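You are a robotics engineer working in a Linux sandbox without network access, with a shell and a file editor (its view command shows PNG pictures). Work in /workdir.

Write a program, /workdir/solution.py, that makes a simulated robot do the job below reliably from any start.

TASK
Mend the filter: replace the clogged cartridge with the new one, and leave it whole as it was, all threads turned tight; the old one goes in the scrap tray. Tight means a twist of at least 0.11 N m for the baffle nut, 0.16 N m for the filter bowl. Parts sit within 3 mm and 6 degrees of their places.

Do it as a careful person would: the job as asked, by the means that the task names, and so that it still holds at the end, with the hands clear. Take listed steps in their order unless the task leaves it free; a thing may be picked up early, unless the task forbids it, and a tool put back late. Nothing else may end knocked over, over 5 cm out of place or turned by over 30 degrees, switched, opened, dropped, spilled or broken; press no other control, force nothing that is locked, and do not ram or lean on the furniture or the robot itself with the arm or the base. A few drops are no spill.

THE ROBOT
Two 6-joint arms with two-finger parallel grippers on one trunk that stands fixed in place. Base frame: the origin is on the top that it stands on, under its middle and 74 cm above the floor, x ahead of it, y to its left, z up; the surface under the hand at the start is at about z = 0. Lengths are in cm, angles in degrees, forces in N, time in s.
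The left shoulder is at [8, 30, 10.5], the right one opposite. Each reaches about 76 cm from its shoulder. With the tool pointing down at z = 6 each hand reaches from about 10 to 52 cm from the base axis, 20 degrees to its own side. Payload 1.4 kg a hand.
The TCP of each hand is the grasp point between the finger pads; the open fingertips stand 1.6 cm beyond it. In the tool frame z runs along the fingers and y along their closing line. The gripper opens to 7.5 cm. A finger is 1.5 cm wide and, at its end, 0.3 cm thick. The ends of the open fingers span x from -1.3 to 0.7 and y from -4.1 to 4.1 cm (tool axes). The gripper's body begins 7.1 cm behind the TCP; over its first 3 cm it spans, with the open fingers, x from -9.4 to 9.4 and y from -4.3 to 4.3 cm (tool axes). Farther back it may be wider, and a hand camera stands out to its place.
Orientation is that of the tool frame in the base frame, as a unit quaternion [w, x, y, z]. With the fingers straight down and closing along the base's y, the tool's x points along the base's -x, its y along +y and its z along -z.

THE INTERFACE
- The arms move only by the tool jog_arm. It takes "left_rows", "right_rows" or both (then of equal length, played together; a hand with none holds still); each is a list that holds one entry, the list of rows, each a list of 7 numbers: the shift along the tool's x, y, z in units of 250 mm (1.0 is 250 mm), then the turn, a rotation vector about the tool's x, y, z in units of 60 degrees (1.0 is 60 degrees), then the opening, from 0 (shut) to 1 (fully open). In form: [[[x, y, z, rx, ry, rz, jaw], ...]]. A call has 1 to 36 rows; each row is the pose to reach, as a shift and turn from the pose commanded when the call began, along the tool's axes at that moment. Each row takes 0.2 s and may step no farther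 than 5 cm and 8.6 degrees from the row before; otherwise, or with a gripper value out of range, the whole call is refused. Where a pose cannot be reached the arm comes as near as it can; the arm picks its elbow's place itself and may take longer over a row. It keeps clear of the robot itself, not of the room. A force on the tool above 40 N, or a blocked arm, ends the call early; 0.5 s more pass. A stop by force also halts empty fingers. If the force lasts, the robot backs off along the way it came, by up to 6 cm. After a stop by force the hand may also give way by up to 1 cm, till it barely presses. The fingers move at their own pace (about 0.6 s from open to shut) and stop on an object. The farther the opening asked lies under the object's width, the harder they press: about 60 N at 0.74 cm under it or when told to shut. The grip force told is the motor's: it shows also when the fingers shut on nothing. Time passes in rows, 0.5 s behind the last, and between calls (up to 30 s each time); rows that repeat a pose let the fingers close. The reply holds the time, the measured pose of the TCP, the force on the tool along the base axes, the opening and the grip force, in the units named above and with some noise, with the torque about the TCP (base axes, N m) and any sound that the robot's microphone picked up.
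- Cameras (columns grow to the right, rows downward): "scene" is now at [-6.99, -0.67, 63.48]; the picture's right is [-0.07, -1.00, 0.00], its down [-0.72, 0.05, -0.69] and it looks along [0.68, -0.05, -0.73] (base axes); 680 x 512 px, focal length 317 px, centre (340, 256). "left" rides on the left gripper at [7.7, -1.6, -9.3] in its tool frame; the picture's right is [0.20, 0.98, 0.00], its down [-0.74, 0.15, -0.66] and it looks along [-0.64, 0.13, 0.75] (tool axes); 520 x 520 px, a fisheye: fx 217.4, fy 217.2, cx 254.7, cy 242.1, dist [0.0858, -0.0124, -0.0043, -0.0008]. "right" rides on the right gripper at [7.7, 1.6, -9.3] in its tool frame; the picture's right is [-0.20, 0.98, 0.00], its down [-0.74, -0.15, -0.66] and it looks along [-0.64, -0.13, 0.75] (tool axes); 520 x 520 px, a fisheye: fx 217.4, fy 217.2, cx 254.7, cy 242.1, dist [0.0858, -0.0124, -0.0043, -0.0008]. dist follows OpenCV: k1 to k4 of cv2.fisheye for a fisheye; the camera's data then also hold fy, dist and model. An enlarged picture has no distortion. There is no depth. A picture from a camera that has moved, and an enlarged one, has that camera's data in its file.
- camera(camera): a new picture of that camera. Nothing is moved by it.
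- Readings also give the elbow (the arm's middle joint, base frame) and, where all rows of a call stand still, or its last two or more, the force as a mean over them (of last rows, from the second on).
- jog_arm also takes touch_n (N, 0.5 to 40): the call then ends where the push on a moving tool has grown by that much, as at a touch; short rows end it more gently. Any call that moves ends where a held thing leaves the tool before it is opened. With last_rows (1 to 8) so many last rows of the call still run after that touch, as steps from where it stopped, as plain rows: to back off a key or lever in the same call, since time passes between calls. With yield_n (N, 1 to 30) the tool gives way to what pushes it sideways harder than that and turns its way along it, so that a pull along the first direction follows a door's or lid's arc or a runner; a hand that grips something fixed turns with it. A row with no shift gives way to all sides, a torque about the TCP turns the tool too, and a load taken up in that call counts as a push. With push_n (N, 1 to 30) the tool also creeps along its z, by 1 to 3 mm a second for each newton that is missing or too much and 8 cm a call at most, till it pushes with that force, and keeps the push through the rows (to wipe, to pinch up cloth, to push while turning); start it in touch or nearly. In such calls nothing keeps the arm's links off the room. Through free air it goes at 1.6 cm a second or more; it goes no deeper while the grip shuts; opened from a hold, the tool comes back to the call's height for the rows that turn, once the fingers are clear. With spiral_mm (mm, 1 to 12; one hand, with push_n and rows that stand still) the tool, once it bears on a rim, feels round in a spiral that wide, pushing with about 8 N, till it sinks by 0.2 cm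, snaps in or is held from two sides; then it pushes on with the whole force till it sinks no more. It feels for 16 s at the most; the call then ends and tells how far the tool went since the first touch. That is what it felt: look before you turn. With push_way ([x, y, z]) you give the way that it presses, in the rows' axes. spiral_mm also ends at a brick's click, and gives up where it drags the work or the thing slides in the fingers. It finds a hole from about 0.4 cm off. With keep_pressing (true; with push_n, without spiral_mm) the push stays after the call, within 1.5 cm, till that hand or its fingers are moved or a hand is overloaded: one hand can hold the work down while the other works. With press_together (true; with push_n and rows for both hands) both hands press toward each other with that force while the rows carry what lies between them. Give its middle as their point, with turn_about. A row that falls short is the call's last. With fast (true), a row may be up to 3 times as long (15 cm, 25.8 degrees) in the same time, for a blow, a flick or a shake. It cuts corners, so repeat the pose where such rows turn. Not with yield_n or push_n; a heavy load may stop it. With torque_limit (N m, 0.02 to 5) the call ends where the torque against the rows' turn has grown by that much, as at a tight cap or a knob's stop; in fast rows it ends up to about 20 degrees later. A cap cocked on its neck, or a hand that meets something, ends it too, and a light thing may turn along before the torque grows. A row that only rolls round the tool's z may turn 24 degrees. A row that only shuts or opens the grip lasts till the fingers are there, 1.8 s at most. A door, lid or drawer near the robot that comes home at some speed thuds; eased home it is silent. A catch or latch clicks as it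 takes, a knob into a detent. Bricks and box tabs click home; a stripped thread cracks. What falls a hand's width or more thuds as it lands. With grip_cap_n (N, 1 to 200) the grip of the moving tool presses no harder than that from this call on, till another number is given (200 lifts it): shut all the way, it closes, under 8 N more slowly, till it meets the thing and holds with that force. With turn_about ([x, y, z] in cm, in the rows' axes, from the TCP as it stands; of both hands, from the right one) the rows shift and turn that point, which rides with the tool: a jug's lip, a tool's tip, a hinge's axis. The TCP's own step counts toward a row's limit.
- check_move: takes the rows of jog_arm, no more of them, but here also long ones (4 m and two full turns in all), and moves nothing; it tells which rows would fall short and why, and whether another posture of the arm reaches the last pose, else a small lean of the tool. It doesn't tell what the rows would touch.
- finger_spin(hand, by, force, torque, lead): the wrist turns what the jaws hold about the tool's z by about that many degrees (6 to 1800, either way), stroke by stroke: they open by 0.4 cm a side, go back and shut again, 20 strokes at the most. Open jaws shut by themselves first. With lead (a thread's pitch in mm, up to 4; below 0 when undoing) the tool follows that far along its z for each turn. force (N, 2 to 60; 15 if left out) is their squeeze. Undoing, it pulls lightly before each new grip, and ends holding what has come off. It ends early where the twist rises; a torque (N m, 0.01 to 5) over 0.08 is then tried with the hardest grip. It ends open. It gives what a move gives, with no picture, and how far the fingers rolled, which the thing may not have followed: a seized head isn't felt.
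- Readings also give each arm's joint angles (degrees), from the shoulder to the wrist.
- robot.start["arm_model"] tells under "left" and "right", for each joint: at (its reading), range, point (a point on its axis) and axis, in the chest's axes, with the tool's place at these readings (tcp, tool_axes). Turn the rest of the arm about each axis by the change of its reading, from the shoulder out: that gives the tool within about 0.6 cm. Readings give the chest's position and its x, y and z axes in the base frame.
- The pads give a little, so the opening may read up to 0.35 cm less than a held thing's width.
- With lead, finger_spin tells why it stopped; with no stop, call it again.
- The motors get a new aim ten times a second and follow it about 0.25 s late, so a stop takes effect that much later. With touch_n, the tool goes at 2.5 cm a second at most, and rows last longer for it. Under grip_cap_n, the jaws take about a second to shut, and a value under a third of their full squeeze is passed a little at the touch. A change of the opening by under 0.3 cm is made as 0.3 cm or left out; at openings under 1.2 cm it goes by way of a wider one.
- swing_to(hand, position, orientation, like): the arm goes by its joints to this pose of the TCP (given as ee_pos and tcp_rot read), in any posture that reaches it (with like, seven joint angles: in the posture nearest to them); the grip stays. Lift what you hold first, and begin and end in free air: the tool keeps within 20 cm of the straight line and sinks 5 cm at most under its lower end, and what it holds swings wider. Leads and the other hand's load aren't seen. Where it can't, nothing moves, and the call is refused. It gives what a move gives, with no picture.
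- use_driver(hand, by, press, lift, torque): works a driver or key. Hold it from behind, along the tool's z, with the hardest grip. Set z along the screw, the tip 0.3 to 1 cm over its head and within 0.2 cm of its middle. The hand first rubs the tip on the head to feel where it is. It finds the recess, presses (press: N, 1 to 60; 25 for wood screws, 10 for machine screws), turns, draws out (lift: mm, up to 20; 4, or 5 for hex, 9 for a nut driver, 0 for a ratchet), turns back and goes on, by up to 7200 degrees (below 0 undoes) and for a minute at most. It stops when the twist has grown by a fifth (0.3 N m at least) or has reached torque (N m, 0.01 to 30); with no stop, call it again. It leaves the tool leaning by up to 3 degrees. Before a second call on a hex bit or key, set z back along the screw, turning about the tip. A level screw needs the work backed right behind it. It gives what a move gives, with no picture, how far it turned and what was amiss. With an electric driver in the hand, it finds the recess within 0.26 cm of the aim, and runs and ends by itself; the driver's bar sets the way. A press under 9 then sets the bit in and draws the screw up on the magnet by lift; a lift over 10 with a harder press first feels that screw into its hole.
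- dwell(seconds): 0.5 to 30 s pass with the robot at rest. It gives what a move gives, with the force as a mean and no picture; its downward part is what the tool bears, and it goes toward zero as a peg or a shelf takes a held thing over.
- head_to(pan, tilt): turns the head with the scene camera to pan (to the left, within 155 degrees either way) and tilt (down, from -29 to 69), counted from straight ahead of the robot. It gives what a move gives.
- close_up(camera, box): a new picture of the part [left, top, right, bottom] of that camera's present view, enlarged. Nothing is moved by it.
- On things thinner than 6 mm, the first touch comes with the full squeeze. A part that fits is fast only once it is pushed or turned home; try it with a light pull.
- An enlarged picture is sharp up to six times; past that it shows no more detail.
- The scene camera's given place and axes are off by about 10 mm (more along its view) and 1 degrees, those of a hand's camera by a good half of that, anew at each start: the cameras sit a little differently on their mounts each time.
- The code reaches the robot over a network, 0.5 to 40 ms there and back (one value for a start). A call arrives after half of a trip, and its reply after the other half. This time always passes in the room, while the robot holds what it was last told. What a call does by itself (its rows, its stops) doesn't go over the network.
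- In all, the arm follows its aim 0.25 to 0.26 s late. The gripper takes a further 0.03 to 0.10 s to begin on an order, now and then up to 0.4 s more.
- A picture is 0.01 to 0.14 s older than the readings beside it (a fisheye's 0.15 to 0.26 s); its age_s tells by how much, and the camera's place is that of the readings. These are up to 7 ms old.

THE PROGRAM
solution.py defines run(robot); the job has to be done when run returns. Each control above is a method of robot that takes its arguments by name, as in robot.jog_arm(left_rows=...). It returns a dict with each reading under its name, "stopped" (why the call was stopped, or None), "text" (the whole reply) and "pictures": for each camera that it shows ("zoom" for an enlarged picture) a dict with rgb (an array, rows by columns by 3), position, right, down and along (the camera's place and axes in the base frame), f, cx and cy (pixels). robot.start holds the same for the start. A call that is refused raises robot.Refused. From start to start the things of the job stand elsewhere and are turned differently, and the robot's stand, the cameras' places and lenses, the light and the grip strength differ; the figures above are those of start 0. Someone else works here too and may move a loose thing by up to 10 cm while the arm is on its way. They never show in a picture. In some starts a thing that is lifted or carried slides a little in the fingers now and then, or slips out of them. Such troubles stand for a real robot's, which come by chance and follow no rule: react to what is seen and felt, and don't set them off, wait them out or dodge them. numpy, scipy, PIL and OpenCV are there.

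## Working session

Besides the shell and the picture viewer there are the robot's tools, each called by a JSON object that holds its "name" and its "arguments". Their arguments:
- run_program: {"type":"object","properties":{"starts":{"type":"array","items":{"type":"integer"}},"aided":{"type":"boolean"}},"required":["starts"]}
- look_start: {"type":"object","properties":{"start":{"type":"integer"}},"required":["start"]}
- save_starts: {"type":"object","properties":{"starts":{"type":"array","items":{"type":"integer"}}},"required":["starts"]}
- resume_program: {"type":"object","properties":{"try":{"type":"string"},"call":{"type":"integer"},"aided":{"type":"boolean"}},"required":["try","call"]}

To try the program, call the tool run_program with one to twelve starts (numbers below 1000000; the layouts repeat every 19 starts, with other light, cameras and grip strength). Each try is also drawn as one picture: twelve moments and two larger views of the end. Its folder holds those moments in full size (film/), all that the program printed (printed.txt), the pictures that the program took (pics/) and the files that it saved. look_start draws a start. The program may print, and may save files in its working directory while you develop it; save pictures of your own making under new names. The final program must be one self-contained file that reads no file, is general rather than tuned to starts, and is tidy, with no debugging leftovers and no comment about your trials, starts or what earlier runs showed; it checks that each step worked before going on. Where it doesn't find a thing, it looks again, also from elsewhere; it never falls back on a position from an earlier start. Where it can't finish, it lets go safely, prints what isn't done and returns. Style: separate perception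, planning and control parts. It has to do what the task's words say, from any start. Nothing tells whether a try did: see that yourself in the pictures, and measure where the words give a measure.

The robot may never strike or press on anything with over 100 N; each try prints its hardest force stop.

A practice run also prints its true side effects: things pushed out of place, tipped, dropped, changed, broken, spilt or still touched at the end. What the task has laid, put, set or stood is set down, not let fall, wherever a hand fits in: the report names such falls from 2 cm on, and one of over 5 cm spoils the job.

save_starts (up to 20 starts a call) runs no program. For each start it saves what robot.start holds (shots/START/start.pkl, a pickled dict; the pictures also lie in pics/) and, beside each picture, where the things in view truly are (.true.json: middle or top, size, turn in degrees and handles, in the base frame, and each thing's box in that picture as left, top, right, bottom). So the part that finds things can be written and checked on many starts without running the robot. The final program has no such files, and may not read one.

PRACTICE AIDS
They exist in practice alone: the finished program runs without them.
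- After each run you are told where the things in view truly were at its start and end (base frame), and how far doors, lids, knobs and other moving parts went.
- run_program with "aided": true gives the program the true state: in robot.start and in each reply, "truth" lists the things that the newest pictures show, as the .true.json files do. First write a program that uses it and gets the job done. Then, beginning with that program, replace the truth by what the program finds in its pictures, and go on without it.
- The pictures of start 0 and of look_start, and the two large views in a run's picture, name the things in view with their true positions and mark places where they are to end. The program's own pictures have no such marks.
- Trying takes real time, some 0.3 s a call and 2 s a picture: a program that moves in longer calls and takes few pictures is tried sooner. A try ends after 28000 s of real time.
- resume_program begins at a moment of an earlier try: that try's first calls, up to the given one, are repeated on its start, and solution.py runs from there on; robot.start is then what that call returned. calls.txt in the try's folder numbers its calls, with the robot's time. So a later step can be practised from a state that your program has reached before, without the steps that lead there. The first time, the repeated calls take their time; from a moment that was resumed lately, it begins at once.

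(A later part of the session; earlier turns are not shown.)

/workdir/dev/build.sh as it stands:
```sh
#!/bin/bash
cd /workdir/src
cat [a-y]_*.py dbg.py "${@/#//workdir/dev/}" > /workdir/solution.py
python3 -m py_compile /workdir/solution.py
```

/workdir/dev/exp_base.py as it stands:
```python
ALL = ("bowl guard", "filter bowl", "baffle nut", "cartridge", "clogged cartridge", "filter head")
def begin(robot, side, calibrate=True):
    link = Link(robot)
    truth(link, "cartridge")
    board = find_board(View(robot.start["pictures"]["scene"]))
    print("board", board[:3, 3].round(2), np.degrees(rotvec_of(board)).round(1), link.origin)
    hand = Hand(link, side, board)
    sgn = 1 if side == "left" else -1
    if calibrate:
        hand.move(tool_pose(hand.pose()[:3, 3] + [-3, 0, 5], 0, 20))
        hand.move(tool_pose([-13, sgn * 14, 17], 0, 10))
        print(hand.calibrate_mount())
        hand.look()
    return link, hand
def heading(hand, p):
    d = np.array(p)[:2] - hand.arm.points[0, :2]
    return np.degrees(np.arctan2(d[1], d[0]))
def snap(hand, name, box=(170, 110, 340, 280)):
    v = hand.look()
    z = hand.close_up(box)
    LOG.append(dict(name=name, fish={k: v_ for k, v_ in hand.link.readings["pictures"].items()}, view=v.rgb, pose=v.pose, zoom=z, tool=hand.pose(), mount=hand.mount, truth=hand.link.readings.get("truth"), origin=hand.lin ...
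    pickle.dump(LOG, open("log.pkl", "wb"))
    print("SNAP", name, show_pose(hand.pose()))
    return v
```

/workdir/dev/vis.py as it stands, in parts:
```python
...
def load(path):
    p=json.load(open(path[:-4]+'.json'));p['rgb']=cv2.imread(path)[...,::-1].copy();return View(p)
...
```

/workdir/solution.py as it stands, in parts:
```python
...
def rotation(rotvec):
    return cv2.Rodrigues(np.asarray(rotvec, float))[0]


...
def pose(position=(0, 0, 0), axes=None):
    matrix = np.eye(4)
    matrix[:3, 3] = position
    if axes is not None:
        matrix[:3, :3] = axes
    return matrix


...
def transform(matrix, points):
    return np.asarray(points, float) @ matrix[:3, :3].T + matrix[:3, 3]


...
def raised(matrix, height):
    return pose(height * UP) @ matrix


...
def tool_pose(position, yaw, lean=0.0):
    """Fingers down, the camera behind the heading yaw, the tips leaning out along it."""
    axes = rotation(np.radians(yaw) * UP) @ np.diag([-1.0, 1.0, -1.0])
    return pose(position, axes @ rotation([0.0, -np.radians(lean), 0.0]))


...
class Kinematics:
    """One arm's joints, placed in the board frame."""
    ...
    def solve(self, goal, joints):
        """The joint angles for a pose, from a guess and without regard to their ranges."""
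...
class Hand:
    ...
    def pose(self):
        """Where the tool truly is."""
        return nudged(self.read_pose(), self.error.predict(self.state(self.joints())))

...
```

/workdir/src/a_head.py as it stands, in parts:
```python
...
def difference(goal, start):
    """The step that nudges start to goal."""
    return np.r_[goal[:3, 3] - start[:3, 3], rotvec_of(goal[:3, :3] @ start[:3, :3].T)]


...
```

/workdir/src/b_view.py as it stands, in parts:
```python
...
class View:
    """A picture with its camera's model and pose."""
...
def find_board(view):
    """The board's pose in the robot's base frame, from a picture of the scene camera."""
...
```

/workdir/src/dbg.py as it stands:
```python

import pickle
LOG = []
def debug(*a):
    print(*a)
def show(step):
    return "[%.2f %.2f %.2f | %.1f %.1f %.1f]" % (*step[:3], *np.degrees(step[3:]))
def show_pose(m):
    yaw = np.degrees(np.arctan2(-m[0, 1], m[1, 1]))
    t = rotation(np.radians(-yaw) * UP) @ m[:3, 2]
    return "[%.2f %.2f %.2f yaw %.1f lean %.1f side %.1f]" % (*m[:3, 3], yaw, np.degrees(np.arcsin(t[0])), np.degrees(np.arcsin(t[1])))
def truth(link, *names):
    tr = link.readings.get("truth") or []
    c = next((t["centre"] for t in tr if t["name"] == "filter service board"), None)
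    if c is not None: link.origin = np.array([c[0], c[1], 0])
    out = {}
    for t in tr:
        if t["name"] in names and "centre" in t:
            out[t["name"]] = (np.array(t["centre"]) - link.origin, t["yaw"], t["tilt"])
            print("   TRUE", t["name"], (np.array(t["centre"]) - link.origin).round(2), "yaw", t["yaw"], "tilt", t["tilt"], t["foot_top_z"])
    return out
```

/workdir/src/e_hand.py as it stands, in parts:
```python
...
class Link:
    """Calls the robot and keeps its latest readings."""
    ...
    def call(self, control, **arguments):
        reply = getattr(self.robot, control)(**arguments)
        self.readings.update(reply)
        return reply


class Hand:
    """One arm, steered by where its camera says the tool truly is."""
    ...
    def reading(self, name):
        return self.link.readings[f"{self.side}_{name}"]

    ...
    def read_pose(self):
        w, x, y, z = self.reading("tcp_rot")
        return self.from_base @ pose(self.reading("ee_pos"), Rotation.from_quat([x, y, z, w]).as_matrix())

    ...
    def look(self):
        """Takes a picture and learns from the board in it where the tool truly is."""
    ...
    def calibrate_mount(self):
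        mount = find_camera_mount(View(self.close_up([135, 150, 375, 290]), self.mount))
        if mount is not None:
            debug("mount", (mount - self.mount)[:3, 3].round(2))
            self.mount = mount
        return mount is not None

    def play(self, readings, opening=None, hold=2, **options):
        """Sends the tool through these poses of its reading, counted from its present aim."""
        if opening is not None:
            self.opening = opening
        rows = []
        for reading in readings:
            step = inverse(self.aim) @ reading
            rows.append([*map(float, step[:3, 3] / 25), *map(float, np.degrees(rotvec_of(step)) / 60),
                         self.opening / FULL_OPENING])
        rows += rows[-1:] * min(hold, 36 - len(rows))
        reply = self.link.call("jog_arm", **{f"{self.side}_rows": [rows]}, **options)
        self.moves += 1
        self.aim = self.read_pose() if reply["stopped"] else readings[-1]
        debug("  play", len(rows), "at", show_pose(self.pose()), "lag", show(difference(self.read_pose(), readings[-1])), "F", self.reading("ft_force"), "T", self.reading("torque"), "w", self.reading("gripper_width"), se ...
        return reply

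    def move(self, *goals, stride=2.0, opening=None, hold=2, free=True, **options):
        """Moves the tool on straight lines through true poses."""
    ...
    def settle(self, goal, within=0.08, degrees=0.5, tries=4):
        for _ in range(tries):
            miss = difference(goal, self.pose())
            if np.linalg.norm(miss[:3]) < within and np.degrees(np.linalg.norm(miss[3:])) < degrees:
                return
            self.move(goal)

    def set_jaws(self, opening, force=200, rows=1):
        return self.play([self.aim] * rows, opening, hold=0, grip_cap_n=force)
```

View /workdir/pics/m.png

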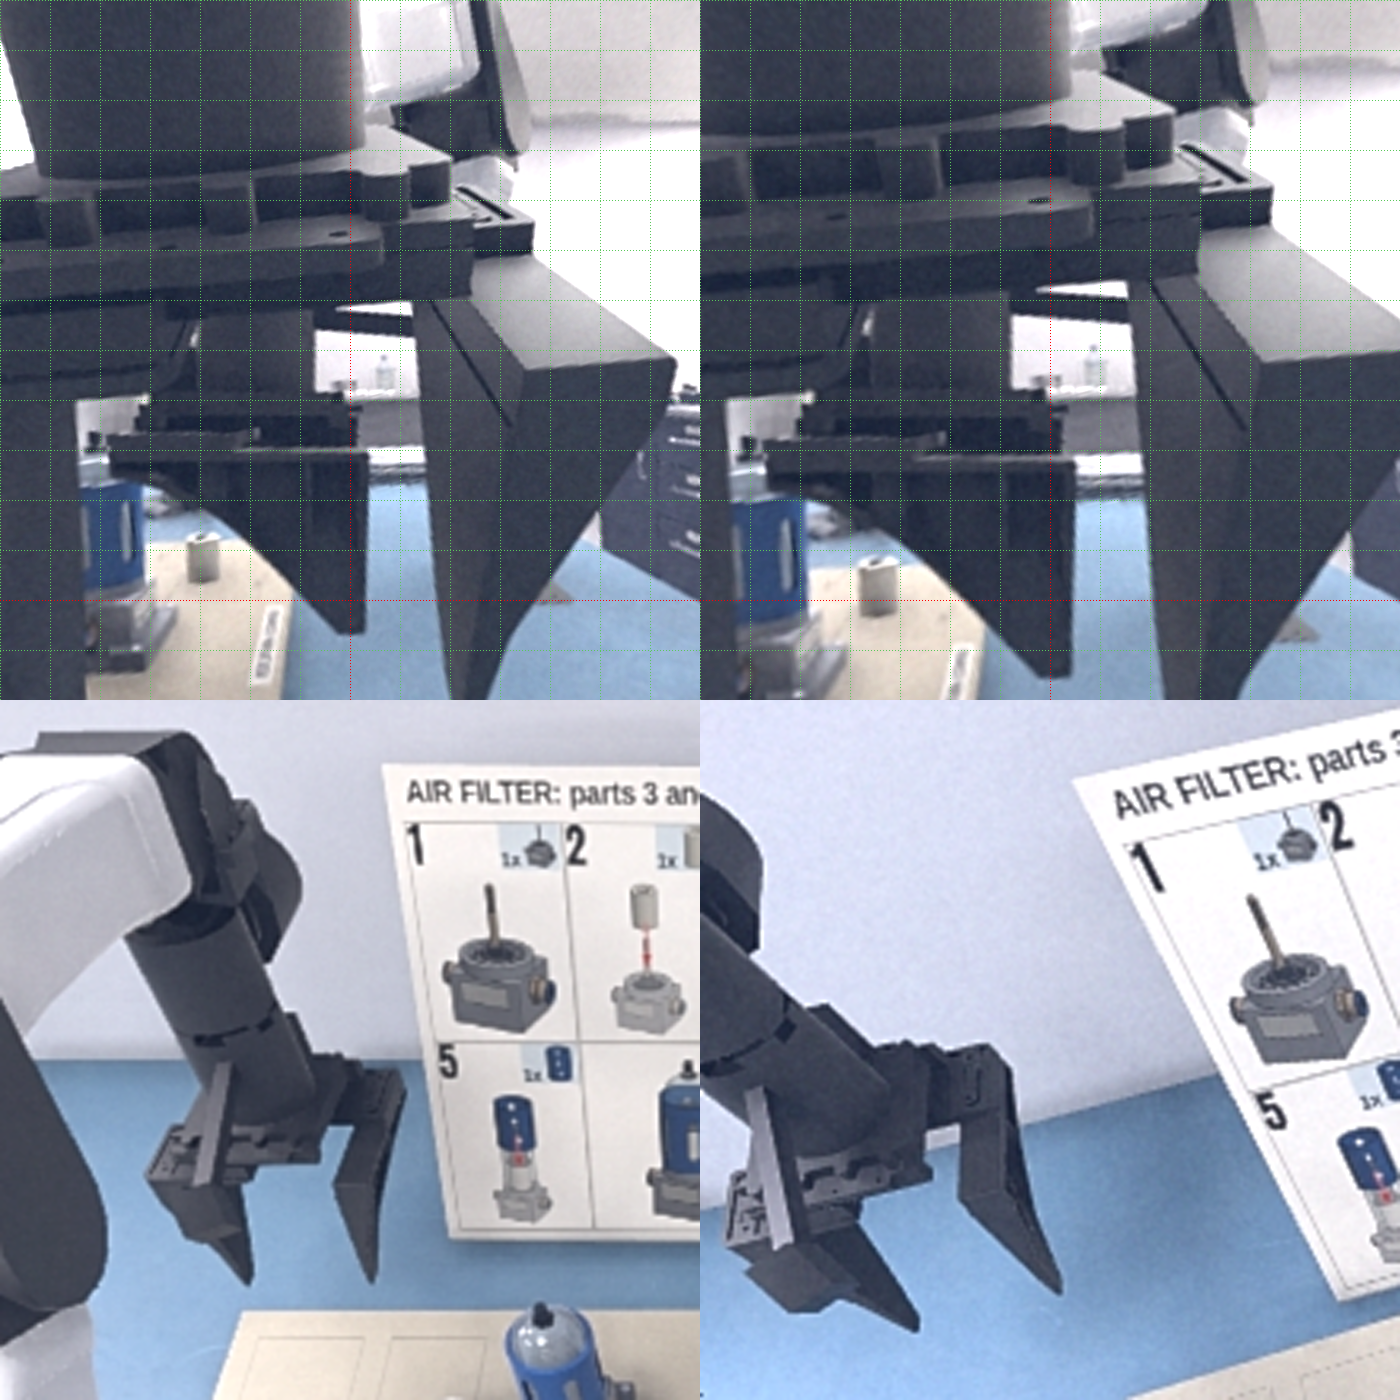

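```bash
cd /workdir/dev; cat > t6.py <<'EOF'
import sys;sys.path.insert(0,'/workdir')
from solution import *
from scipy.spatial import cKDTree
import itertools
def frustum(a,b,n=8,m=(6,3)):
    P=[]
    for t in np.linspace(0,1,n):
        x0,x1,y0,y1,z=np.array(a)*(1-t)+np.array(b)*t
        nx=max(2,int((x1-x0)/1.0)+1);ny=max(2,int(abs(y1-y0)/1.0)+1)
        for x in np.linspace(x0,x1,nx):
            for y in np.linspace(y0,y1,ny): P.append([x,y,z])
    return np.array(P)
def cloud(w,side):
    P=[]
    for s in(-1,1):
        P.append(frustum((-.6,.7,s*w/2,s*(w/2+.35),1.6),(-9.5,.7,s*w/2,s*(w/2+2.7),-5.4)))
    e=max(w/2+2.7,7-w/2,4.3)
    P.append(frustum((-9.5,.7,-e,e,-5.8),(-9.5,.7,-e,e,-7.1),2));P.append(frustum((-9.5,.7,-4.3,4.3,-8.3),(-9.5,.7,-4.3,4.3,-8.3),1))
    P.append(frustum((-7.4,-1.4,-3,3,-9),(-7.4,-1.4,-3,3,-24),10))
    y=-1.6 if side=='left' else 1.6
    P.append(frustum((6,9.4,y-1.6,y+1.6,-7.7),(6,9.4,y-1.6,y+1.6,-11),3));P.append(np.linspace([-1,0,-12],[7,y,-9.3],8))
    return np.vstack(P)
d=pickle.load(open('../shots/0/start.pkl','rb'))
def kin(side,f): return Kinematics(d['arm_model'][side],pose(np.array(d['chest position'])-[*f,0]))
def margin(k,T):
    q=k.home.copy();v=T[:3,3]-22*T[:3,2]-k.points[0];q[0]=np.arctan2(v[1],v[0])*k.axes[0,2]
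    q=k.solve(T,q)
    if q is None: return -99,None
    return min(np.degrees(np.minimum(q-k.low,k.high-q)).min(),np.degrees(q[2])-40),q
if __name__=='__main__':
  for f in [(34,-1),(29,-1),(34,4),(34,14),(29,14)]:
    for gs,ns in (('left','right'),('right','left')):
        kg,kn=kin(gs,f),kin(ns,f);sg=-1 if gs=='left' else 1;G=[];N=[]
        cg,cn=cloud(5.2,gs),cloud(.7,ns)
        for h in range(30,121,15):
            for l in (15,30,45,55,65):
                T=tool_pose([0,0,9.7],sg*h,l);m,q=margin(kg,T)
                if m>6: P=np.vstack([transform(T,cg),transform(raised(T,1.5),cg)]);G.append((sg*h,l,m,cKDTree(P),P))
            for l in (15,30,45,60,75,90):
              for roll in (0,90,-90):
                T=tool_pose([0,0,13.3],-sg*h,l)@pose([0,0,-.9],rotation([0,0,np.radians(roll)]));m,q=margin(kn,T)
                if m>6: N.append((-sg*h,l,roll,m,transform(T,cn)))
        R=[]
        for g in G:
            for n in N:
                A=np.vstack([g[4],n[4]]);leaf=((11.5+0.5*A[:,2]-A[:,0])*0.89).min()
                R.append((round(min(g[3].query(n[4])[0].min(),leaf),1),g[0],g[1],round(g[2]),'|',n[0],n[1],n[2],round(n[3])))
        R.sort(reverse=True);print(f,'guard:',gs)
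        for r in [r for r in R if r[7]==0][:3]+[r for r in R if r[7]!=0][:2]: print('    ',*r)
EOF
python3 t6.py
```

```text
(34, -1) guard: left
     1.2 -75 65 42 | 105 75 0 15
     1.2 -90 65 38 | 90 90 0 20
     1.2 -90 65 38 | 90 75 0 27
     1.0 -45 65 36 | 105 75 90 14
     1.0 -60 65 38 | 90 75 90 23
(34, -1) guard: right
     1.2 120 65 18 | -60 90 0 20
     1.2 120 65 18 | -60 75 0 32
     1.2 120 55 21 | -60 90 0 20
     1.0 120 65 18 | -30 75 -90 22
     1.0 105 65 26 | -45 75 -90 23
(29, -1) guard: left
     1.2 -60 65 30 | 120 75 0 12
     1.2 -75 65 34 | 105 90 0 7
     1.2 -75 65 34 | 105 75 0 17
     1.0 -30 65 35 | 120 75 90 11
     1.0 -45 65 31 | 105 75 90 15
(29, -1) guard: right
     1.2 120 65 23 | -60 90 0 12
     1.2 120 65 23 | -60 75 0 25
     1.2 120 55 31 | -60 90 0 12
     1.0 120 65 23 | -30 75 -90 16
     1.0 120 65 23 | -90 75 90 9
(34, 4) guard: left
     1.2 -60 65 32 | 120 75 0 13
     1.2 -75 65 38 | 105 90 0 11
     1.2 -75 65 38 | 105 75 0 19
     1.0 -30 65 31 | 120 75 90 12
     1.0 -45 65 29 | 105 75 90 17
(34, 4) guard: right
     1.2 120 65 23 | -60 90 0 14
     1.2 120 65 23 | -60 75 0 27
     1.2 120 55 27 | -60 90 0 14
     1.0 120 65 23 | -30 75 -90 15
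     1.0 105 65 29 | -45 75 -90 17
(34, 14) guard: left
     1.2 -60 65 27 | 120 90 0 6
     1.2 -60 65 27 | 120 75 0 16
     1.2 -60 55 36 | 120 90 0 6
     1.0 -30 65 19 | 120 75 90 15
     1.0 -45 65 21 | 105 75 90 25
(34, 14) guard: right
     1.2 120 65 26 | -60 90 0 8
     1.2 120 65 26 | -60 75 0 23
     1.2 120 55 20 | -60 90 0 8
     1.0 120 65 26 | -30 75 -90 7
     1.0 105 65 36 | -45 75 -90 13
(29, 14) guard: left
     1.2 -60 65 19 | 120 90 0 10
     1.2 -60 65 19 | 120 75 0 19
     1.2 -60 55 28 | 120 90 0 10
     1.0 -30 65 14 | 120 75 90 17
     1.0 -45 65 15 | 105 75 90 29
(29, 14) guard: right
     1.2 120 65 28 | -60 75 0 17
     1.2 105 65 40 | -75 90 0 7
     1.2 105 65 40 | -75 75 0 21
     1.0 90 65 55 | -60 75 -90 15
     1.0 75 65 56 | -75 75 -90 17
```

```bash
cd /workdir; python3 - <<'EOF'
s=open('src/e_hand.py').read()
a=s.index('        debug("  play"');b=s.index('\n',a)
s=s[:a]+'        debug_play(self, rows, readings, reply, options)'+s[b:]
open('src/e_hand.py','w').write(s)
open('src/dbg.py','a').write('''
def extras(reply):
    keep = [l for l in reply["text"].split("\\n") if not l.startswith(("left_", "right_", "chest", "head pan", "left joints", "right joints", "t:", "stops so far"))]
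    return " / ".join(keep)
def debug_play(h, rows, readings, reply, options):
    f = reply.get(h.side + "_mean force", h.reading("ft_force"))
    print(" ", h.side[0], "t%.0f" % reply["t"], len(rows), show_pose(h.pose()), "lag", show(difference(h.read_pose(), readings[-1])), "F", np.round(f, 1), "Tz", h.reading("torque")[2], "w", h.reading("gripper_width"), h.reading("finger_force"), "j4 %.0f j6 %.0f" % (h.reading("joint angles")[4], h.reading("joint angles")[6]), extras(reply))
''')
s=open('dev/exp_base.py').read()
s=s[:s.index('def begin')]+'''def begin(robot):
    link = Link(robot)
    truth(link)
    board = find_board(View(robot.start["pictures"]["scene"]))
    hands = {}
    for side, sgn in (("left", 1), ("right", -1)):
        hand = hands[side] = Hand(link, side, board)
        hand.move(tool_pose(hand.pose()[:3, 3] + [-3, 0, 5], 0, 20))
        hand.move(tool_pose([-13, sgn * 15, 17], 0, 15))
        print(hand.calibrate_mount())
        hand.look()
    return link, hands
def keep(link, hands):
    pickle.dump({s: (h.from_base, h.error.fixes, h.error.weights, h.mount, h.moves, h.opening, h.aim) for s, h in hands.items()}, open("state.pkl", "wb"))
'''+s[s.index('def heading'):]
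open('dev/exp_base.py','w').write(s)
EOF
cat > dev/exp2.py <<'EOF'

def back(p, heading_, d, up=0):
    return pose([-d * np.cos(np.radians(heading_)), -d * np.sin(np.radians(heading_)), up]) @ p
def run(robot):
    link, hands = begin(robot)
    A, B = hands["left"], hands["right"]
    g = tool_pose([0, 0, 9.5], -70, 60)
    n = tool_pose([0, 0, 13.3], 110, 75) @ pose([0, 0, -0.8])
    B.move(tool_pose([-3, -10, 17], 80, 45)); B.look()
    B.move(back(n, 110, 5, 1)); B.look(); B.move(n, stride=1); snap(B, "nipple pre"); B.settle(n)
    A.move(tool_pose([-4, 10, 15], -50, 35)); A.look()
    A.move(back(g, -70, 6, 1)); A.look(); A.move(g, stride=1); snap(A, "guard pre"); A.settle(g)
    B.set_jaws(0); truth(link, "filter head"); A.set_jaws(0)
    snap(A, "both"); snap(B, "both"); truth(link, "filter head", "bowl guard")
    link.call("close_up", camera="scene", box=[300, 170, 440, 280])
    B.move(raised(n, -0.3), stride=0.2, free=False)
    for k in range(1, 9):
        B.move(raised(n, -0.3 - 0.25 * k), stride=0.2, free=False)
        A.move(raised(g, 0.25 * k), stride=0.2, free=False)
        t = truth(link, "filter head", "bowl guard")
        if "bowl guard" in t and t["bowl guard"][0][2] - t["filter head"][0][2] > 3.2: break
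    snap(A, "pulled"); truth(link, "filter head", "bowl guard")
    B.move(n, stride=0.2, free=False); A.move(raised(g, 0.3), stride=0.2, free=False)
    A.set_jaws(7.5); B.set_jaws(7.5); snap(A, "released"); truth(link, "filter head", "bowl guard")
    B.move(back(n, 110, 6, 1)); A.move(back(g, -70, 6, 1))
    B.move(tool_pose([-5, -20, 18], 45, 25)); A.move(tool_pose([-4, 10, 17], -50, 30))
    yaw = heading(A, [0, 0])
    A.move(tool_pose([0, 0, 17], yaw, 15)); snap(A, "above"); truth(link, *ALL)
    keep(link, hands)
EOF
dev/build.sh exp_base.py exp2.py
```

```text
(no output)
```

{"name": "run_program", "arguments": {"starts": [5], "aided": true}}

```text
start 5: the program ran to its end; ended at 80 s after 69 calls; force stops 0; side effects: none; picture: runs/008_start5/film.png
truly, at the start (base frame, cm): cartridge middle [30.3, 26.2, 2.5], turned 45.0 degrees; baffle nut middle [34.0, 14.0, 9.0], turned -90.0 degrees; filter bowl middle [34.0, 14.0, 9.0], turned -90.0 degrees; bowl guard middle [34.0, 14.0, 7.9], turned -90.0 degrees; clogged cartridge middle [34.0, 14.0, 6.6], turned -90.0 degrees; scrap tray top [38.5, -3.5, 1.2], turned -90.0 degrees; yellow cloth middle [26.6, -33.0, 1.7], its own corners [[36.7, -30.4, 0.8], [34.6, -38.5, 0.1], [21.4, -36.5, 0.1], [21.7, -22.9, 0.1]], 29% lying open; filter head middle [34.0, 14.0, 5.2], turned -90.0 degrees; filter service board middle [34.0, 14.0, 1.0], turned -90.0 degrees; filter leaflet middle [58.2, 7.7, 13.3], turned -93.0 degrees; scrap tray middle [38.5, -3.5, 2.2], turned -90.0 degrees; grey t-shirt middle [30.7, 61.7, 4.4], its own corners (two of the hem, then the upper outer ends) [[31.6, 52.3, 0.4], [28.8, 62.7, 0.2], [43.6, 53.6, 1.2], [24.8, 54.8, 0.1]], the middle of its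 top edge [34.0, 72.7, 0.4], 12% lying open
truly, at the end (base frame, cm): cartridge middle [30.3, 26.5, 2.5], turned 45.0 degrees; baffle nut middle [34.0, 14.3, 9.0], turned -90.0 degrees; filter bowl middle [34.0, 14.3, 9.0], turned -89.0 degrees; bowl guard middle [34.0, 14.3, 7.9], turned -96.0 degrees; clogged cartridge middle [34.0, 14.3, 6.6], turned -90.0 degrees; scrap tray top [38.5, -3.2, 1.2], turned -90.0 degrees; filter head middle [34.0, 14.3, 5.2], turned -90.0 degrees; filter service board middle [34.0, 14.3, 1.0], turned -90.0 degrees; scrap tray middle [38.5, -3.2, 2.2], turned -90.0 degrees; filter leaflet middle [58.2, 7.7, 13.3], turned -93.0 degrees; yellow cloth middle [26.6, -33.0, 1.7], its own corners [[36.7, -30.4, 0.8], [34.6, -38.5, 0.1], [21.4, -36.5, 0.1], [21.7, -22.9, 0.1]], 29% lying open
ean 56.0 side -1.6] lag [-1.32 0.68 -1.76 | 3.3 3.9 0.7] F [ -0.2  -7.4 -18.6] Tz -0.1 w 4.44 55.7 j4 34 j6 -50 
   TRUE bowl guard [0.3 0.2 8.2] yaw -95.0 tilt 3 [5.1, 11.3]
   TRUE filter head [0.2 0.2 5.4] yaw -90.0 tilt 3 [0.9, 10.0]
fix surprise [0.59 2.33 -0.03 | 0.9 3.6 -0.1] sd [0.07 0.19 0.03]
SNAP pulled [-1.54 0.85 9.56 yaw -69.3 lean 54.9 side -2.2]
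   TRUE bowl guard [0.3 0.2 8.2] yaw -95.0 tilt 3 [5.1, 11.3]
   TRUE filter head [0.2 0.2 5.4] yaw -90.0 tilt 3 [0.9, 10.0]
  r t64 14 [0.71 -0.13 14.23 yaw 110.7 lean 76.5 side -0.9] lag [0.41 0.57 0.78 | 2.8 -3.1 0.7] F [0.2 2.6 0.5] Tz -0.05 w 1.24 57.9 j4 -4 j6 -32 
  l t66 10 [-1.46 0.11 9.38 yaw -69.4 lean 58.7 side -2.2] lag [-1.50 0.17 -0.52 | 0.3 4.6 0.7] F [-4.4  3.8  3.9] Tz -0.1 w 4.44 55.3 j4 30 j6 -48 
  l t67 1 [-0.08 0.27 9.80 yaw -69.8 lean 59.5 side 0.2] lag [-0.12 0.25 -0.08 | 0.7 0.0 0.2] F [-2.8  0.2  0.2] Tz -0.04 w 7.5 0.1 j4 27 j6 -50 
  r t68 1 [0.33 -0.69 13.33 yaw 109.8 lean 74.9 side -0.0] lag [0.07 0.04 -0.17 | -0.0 -0.1 -0.3] F [ 1.   1.3 -0.5] Tz 0.01 w 7.45 0.0 j4 -1 j6 -31 
fix surprise [0.92 2.86 0.60 | -0.5 2.7 -0.5] sd [0.07 0.16 0.02]
SNAP released [-0.09 0.53 10.24 yaw -70.1 lean 59.8 side 0.1]
   TRUE bowl guard [0.5 0.  8.1] yaw -96.0 tilt 4 [5.0, 11.2]
   TRUE filter head [0.3 0.  5.3] yaw -90.0 tilt 4 [0.8, 9.8]
  r t70 6 [2.30 -6.43 14.53 yaw 109.8 lean 75.0 side 0.0] lag [-0.01 -0.07 0.02 | -0.1 0.2 -0.2] F [ 0.7  0.5 -1.2] Tz 0.01 w 7.45 0.1 j4 14 j6 -43 
  l t72 5 [-1.53 5.93 10.62 yaw -69.7 lean 59.8 side 0.9] lag [0.54 0.31 0.06 | 0.8 -1.6 0.2] F [-0.9 -0.7 -0.3] Tz 0.03 w 7.5 0.1 j4 49 j6 -75 
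  r t76 16 [-4.94 -19.94 18.02 yaw 45.7 lean 25.2 side 0.2] lag [0.07 0.07 0.02 | 0.2 -0.1 0.7] F [-0.1 -0.3 -0.2] Tz 0.04 w 7.45 0.0 j4 60 j6 2 
  l t78 8 [-3.79 9.95 16.97 yaw -50.2 lean 30.3 side -0.2] lag [0.03 -0.12 -0.01 | -0.5 0.0 -0.2] F [-1.6  0.1 -1.2] Tz -0.02 w 7.5 0.0 j4 64 j6 -39 
  l t80 8 [0.11 -0.14 16.90 yaw -27.8 lean 14.7 side 0.1] lag [0.03 -0.07 -0.10 | 0.1 0.1 0.0] F [-2.1  1.8 -2. ] Tz -0.04 w 7.5 0.0 j4 65 j6 11 
SNAP above [0.11 -0.14 16.90 yaw -27.8 lean 14.7 side 0.1]
   TRUE cartridge [-3.7 12.2  2.5] yaw 45.0 tilt 0 [0.8, 4.2]
   TRUE baffle nut [0. 0. 9.] yaw -90.0 tilt 0 [8.3, 9.8]
   TRUE filter bowl [0. 0. 9.] yaw -89.0 tilt 0 [4.3, 13.7]
   TRUE bowl guard [0.  0.  7.9] yaw -96.0 tilt 0 [5.0, 10.8]
   TRUE clogged cartridge [0.  0.  6.6] yaw -90.0 tilt 0 [4.9, 8.3]
   TRUE filter head [0.  0.  5.2] yaw -90.0 tilt 0 [0.8, 9.5]
```

```bash
cd /workdir && ls src dev runs && wc -l src/*.py dev/exp*.py && cat src/a_head.py src/b_view.py
```

```text
dev:
Z5.pkl
board.py
build.sh
exp1.py
exp2.py
exp_base.py
kin.py
mont.py
t1.py
t2.py
t3.py
t4.py
t5.py
t6.py
tips.py
vis.py

runs:
002_start0
003_start1
004_start5
007_start5
008_start5

src:
a_head.py
b_view.py
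d_arm.py
dbg.py
e_hand.py
   83 src/a_head.py
  192 src/b_view.py
   72 src/d_arm.py
   28 src/dbg.py
  138 src/e_hand.py
   30 dev/exp1.py
   29 dev/exp2.py
   26 dev/exp_base.py
  598 total
"""Replaces the clogged cartridge of the air filter on the service board.

Lengths are in cm and angles in degrees unless a name says otherwise.  Poses are
4 x 4 matrices in the board frame: its origin lies on the table under the filter,
x runs to the board's far edge and z up.
"""
from dataclasses import dataclass

import cv2
import numpy as np
from scipy.ndimage import gaussian_filter, map_coordinates
from scipy.spatial.transform import Rotation

BOARD_HALF = (11.0, 25.0)
BOARD_TOP = 0.8
FULL_OPENING = 7.5
FINGERTIP = np.array([0.52, 3.9, 1.44])   # the corner of an open finger that its camera sees
UP = np.array([0.0, 0.0, 1.0])


class Trouble(Exception):
    """A step of the job that did not work."""


# ---------------------------------------------------------------- geometry

def rotation(rotvec):
    return cv2.Rodrigues(np.asarray(rotvec, float))[0]


def rotvec_of(matrix):
    return Rotation.from_matrix(matrix[:3, :3]).as_rotvec()


def pose(position=(0, 0, 0), axes=None):
    matrix = np.eye(4)
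    matrix[:3, 3] = position
    if axes is not None:
        matrix[:3, :3] = axes
    return matrix


def inverse(matrix):
    return pose(-matrix[:3, 3] @ matrix[:3, :3], matrix[:3, :3].T)


def transform(matrix, points):
    return np.asarray(points, float) @ matrix[:3, :3].T + matrix[:3, 3]


def unit(vectors):
    return vectors / np.maximum(np.linalg.norm(vectors, axis=-1, keepdims=True), 1e-12)


def nudged(matrix, step):
    """The pose shifted by step[:3] and turned in place by step[3:] (radians)."""
    return pose(matrix[:3, 3] + step[:3], rotation(step[3:]) @ matrix[:3, :3])


def difference(goal, start):
    """The step that nudges start to goal."""
    return np.r_[goal[:3, 3] - start[:3, 3], rotvec_of(goal[:3, :3] @ start[:3, :3].T)]


def raised(matrix, height):
    return pose(height * UP) @ matrix


def turned(matrix, point, rotvec_deg):
    """The pose turned about an axis through a point."""
    turn = rotation(np.radians(rotvec_deg))
    return pose(point - turn @ point, turn) @ matrix


def tool_pose(position, yaw, lean=0.0):
    """Fingers down, the camera behind the heading yaw, the tips leaning out along it."""
    axes = rotation(np.radians(yaw) * UP) @ np.diag([-1.0, 1.0, -1.0])
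    return pose(position, axes @ rotation([0.0, -np.radians(lean), 0.0]))


def cross_matrix(v):
    return np.array([[0, -v[2], v[1]], [v[2], 0, -v[0]], [-v[1], v[0], 0]])


# -------------------------------------------------------------- perception

class View:
    """A picture with its camera's model and pose."""

    def __init__(self, picture, camera_pose=None):
        self.rgb = picture["rgb"]
        self.focal = np.array([picture["f"], picture.get("fy", picture["f"])])
        self.centre = np.array([picture["cx"], picture["cy"]]) - 0.5
        self.dist = picture.get("dist")
        axes = np.array([picture["right"], picture["down"], picture["along"]]).T
        self.told = pose(picture["position"], Rotation.from_matrix(axes).as_matrix())
        self.pose = self.told if camera_pose is None else camera_pose
        self.smooth = gaussian_filter(self.rgb.astype(np.float32), (0.8, 0.8, 0)) + 4

    def pixels(self, in_camera):
        if self.dist is None:
            flat = in_camera[..., :2] / np.maximum(in_camera[..., 2:], 1e-3)
        else:
            radius = np.hypot(in_camera[..., 0], in_camera[..., 1]) + 1e-9
            angle = np.arctan2(radius, in_camera[..., 2])
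            bend = np.polyval([*self.dist[::-1], 1.0], np.minimum(angle, 1.4) ** 2)
            flat = in_camera[..., :2] * (angle * bend / radius)[..., None]
        return flat * self.focal + self.centre

    def project(self, points, camera_pose=None):
        camera_pose = self.pose if camera_pose is None else camera_pose
        return self.pixels(transform(inverse(camera_pose), points))

    def sample(self, pixels):
        """Smoothed colours at these pixels; black outside the picture."""
        where = [pixels[..., 1], pixels[..., 0]]
        return np.stack([map_coordinates(self.smooth[..., c], where, order=1, cval=4.0)
                         for c in range(3)], axis=-1)

    def resample(self, points):
        """The picture as it falls on a grid of points."""
        pixels = self.project(points).astype(np.float32)
        return cv2.remap(self.smooth, pixels[..., 0], pixels[..., 1], cv2.INTER_LINEAR,
                         borderValue=(4, 4, 4))


def warmth(colours):
    """About 0 on the board, below -0.4 on the blue table, above 0.7 on the yellow tray."""
    return np.log(colours[..., 0] / colours[..., 2])


def plane_grid(centre, half_x, half_y, height, step):
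    x, y = np.meshgrid(np.arange(-half_x, half_x + step / 2, step),
                       np.arange(-half_y, half_y + step / 2, step), indexing="ij")
    return np.stack([centre[0] + x, centre[1] + y, np.full_like(x, height)], axis=-1)


def board_outline(step=0.5):
    """Points along the board's top edges, and the outward direction at each."""
    points, outward = [], []
    for axis in (0, 1):
        along = np.arange(-BOARD_HALF[1 - axis] + 0.5, BOARD_HALF[1 - axis] - 0.4, step)
        for sign in (-1, 1):
            edge = np.full((len(along), 3), BOARD_TOP)
            edge[:, axis], edge[:, 1 - axis] = sign * BOARD_HALF[axis], along
            points.append(edge)
            outward.append(np.tile(sign * np.eye(3)[axis], (len(along), 1)))
    return np.vstack(points), np.vstack(outward)


def image_normals(view, points, outward, tangents):
    """Where edge points fall in the picture, and the outward normal of the edge there."""
    pixels = view.project(points)
    along = unit(view.project(points + 0.01 * tangents) - pixels)
    normals = np.c_[along[:, 1], -along[:, 0]]
    away = ((view.project(points + 0.01 * outward) - pixels) * normals).sum(axis=1)
    return pixels, normals * np.where(away < 0, -1.0, 1.0)[:, None]


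def peak_offsets(strength, offsets):
    """For each row: the offset of its highest peak, between samples, and that peak's height."""
    rows = np.arange(len(strength))
    best = strength[:, 1:-1].argmax(axis=1) + 1
    before, top, after = (strength[rows, best + k] for k in (-1, 0, 1))
    shift = 0.5 * (before - after) / np.minimum(before - 2 * top + after, -1e-6)
    is_peak = (before > 0) & (after > 0) & (top >= before) & (top >= after)
    return offsets[best] + np.clip(shift, -1, 1) * (offsets[1] - offsets[0]), top * is_peak


def robust_step(residuals, size, scale, stiffness):
    """One Gauss-Newton step that discounts outliers; also the residuals and the information."""
    now = residuals(np.zeros(size))
    slopes = np.array([(residuals(1e-4 * e) - now) / 1e-4 for e in np.eye(size)]).T
    weights = 1 / (1 + (now / scale) ** 2)
    information = slopes.T @ (slopes * weights[:, None]) + np.diag(stiffness)
    return -np.linalg.solve(information, slopes.T @ (weights * now)), now, information


def locate_camera(view, reach):
    """Sets the view's pose from the board's edges, sought up to reach pixels away.

    Returns the covariance of that pose, or None if the edges were not found.
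    """
    points, outward = board_outline()
    tangents = np.cross(UP, outward)
    spans = [span for span in (36, 24, 14, 8) if span <= reach] + [5, 3, 3]
    for span in spans:
        pixels, normals = image_normals(view, points, outward, tangents)
        offsets = np.arange(-span - 4, span + 4.1, 0.5)
        colours = view.sample(pixels[:, None] + offsets[:, None] * normals[:, None])
        tint, lit = warmth(colours), colours.max(axis=-1) > 22
        inner, outer = tint[:, :-12], tint[:, 12:]
        is_rim = ((inner > -0.25) & (inner < 0.5) & (outer < inner - 0.22)
                  & lit[:, :-12] & lit[:, 12:])
        fall = (colours[:, 5:-7, 0] - colours[:, 7:-5, 0]) * is_rim
        found, height = peak_offsets(fall, offsets[6:-6])
        seen = height > 4
        if seen.sum() < 40:
            return None
        targets = (pixels + found[:, None] * normals)[seen]

        def misses(step):
            moved = view.project(points[seen], nudged(view.pose, step))
            return ((moved - targets) * normals[seen]).sum(axis=1)

        for scale in (span / 2, span / 4, span / 8):
            step, miss, information = robust_step(misses, 6, scale, [1] * 3 + [100] * 3)
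            view.pose = nudged(view.pose, step)
    if (np.abs(miss) < 0.5).sum() < max(40, 0.6 * seen.sum()):
        return None
    return 0.3 ** 2 * np.linalg.inv(information)


def find_board(view):
    """The board's pose in the robot's base frame, from a picture of the scene camera."""
    step, centre = 0.5, (36.0, 0.0)
    tint = np.clip(warmth(view.resample(plane_grid(centre, 40, 60, BOARD_TOP, step))), -0.5, -0.1)
    points, outward = board_outline()
    best = (-np.inf, None)
    for yaw in np.arange(-30, 31, 3):
        turn = rotation(np.radians(yaw) * UP)
        kernel = np.zeros((101, 131), np.float32)
        for side in (-1, 1):
            cells = np.round((points + side * outward) @ turn.T / step).astype(int)
            np.add.at(kernel, (cells[:, 0] + 50, cells[:, 1] + 65), -side)
        score = cv2.filter2D(tint, -1, kernel)
        i, j = np.unravel_index(score.argmax(), score.shape)
        if score[i, j] > best[0]:
            best = (score[i, j], pose([centre[0] - 40 + i * step, -60 + j * step, 0], turn))
    view.pose = inverse(best[1]) @ view.told
    if locate_camera(view, 14) is None:
        return None
    tilted = view.told @ inverse(view.pose)
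    sight = tilted[:3, 3] - view.told[:3, 3]
    foot = view.told[:3, 3] - sight * view.told[2, 3] / sight[2]
    return pose(foot, rotation(np.arctan2(tilted[1, 0], tilted[0, 0]) * UP))


def find_camera_mount(view):
    """The hand camera's pose on the tool, from the tips of the open fingers.

    The view's pose must be the nominal mount.  Returns None if the tips do not agree.
    """
    camera, middle = view.pose[:3, 3], FINGERTIP * [1, 0, 1]
    across = np.array([0.0, 1.0, 0.0])
    onward = np.cross(across, unit((middle - camera) * [1, 0, 1]))
    a, b = np.meshgrid(np.arange(-256, 256) * 0.025, np.arange(80, -88, -1) * 0.025)
    grid = middle + a[..., None] * across + b[..., None] * onward
    brightness = view.resample(grid).max(axis=-1)
    sights = []
    for half in (np.s_[:, :256], np.s_[:, 256:]):
        patch = brightness[half]
        level = (np.percentile(patch[-25:], 12) + np.median(patch[:70])) / 2
        for _ in range(2):
            dark = cv2.morphologyEx(np.uint8(patch < level), cv2.MORPH_OPEN, np.ones((5, 5)))
            count, labels = cv2.connectedComponents(dark)
            sizes = np.bincount(labels[-1], minlength=count)[1:]
            if not sizes.any():
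                return None
            rows, columns = np.nonzero(labels == sizes.argmax() + 1)
            top = rows.min()
            tip, shank = rows < top + 8, (rows > top + 10) & (rows < top + 25)
            column = int(columns[tip].mean())
            if top < 15 or not shank.any() or not 15 <= column <= 240:
                return None
            level = (np.median(patch[rows[shank], columns[shank]])
                     + np.median(patch[top - 14:top - 5, column - 15:column + 15])) / 2
        sights.append(unit(grid[half][rows[tip], columns[tip]].mean(axis=0) - camera))
    tips = [FINGERTIP * [1, -1, 1], FINGERTIP]
    crosswise = [np.eye(3) - np.outer(sight, sight) for sight in sights]
    place = np.linalg.solve(sum(crosswise), sum(m @ tip for m, tip in zip(crosswise, tips)))
    if np.linalg.norm(crosswise[0] @ (place - tips[0])) > 0.09 or np.linalg.norm(place - camera) > 3:
        return None
    return pose(place, view.pose[:3, :3])
```

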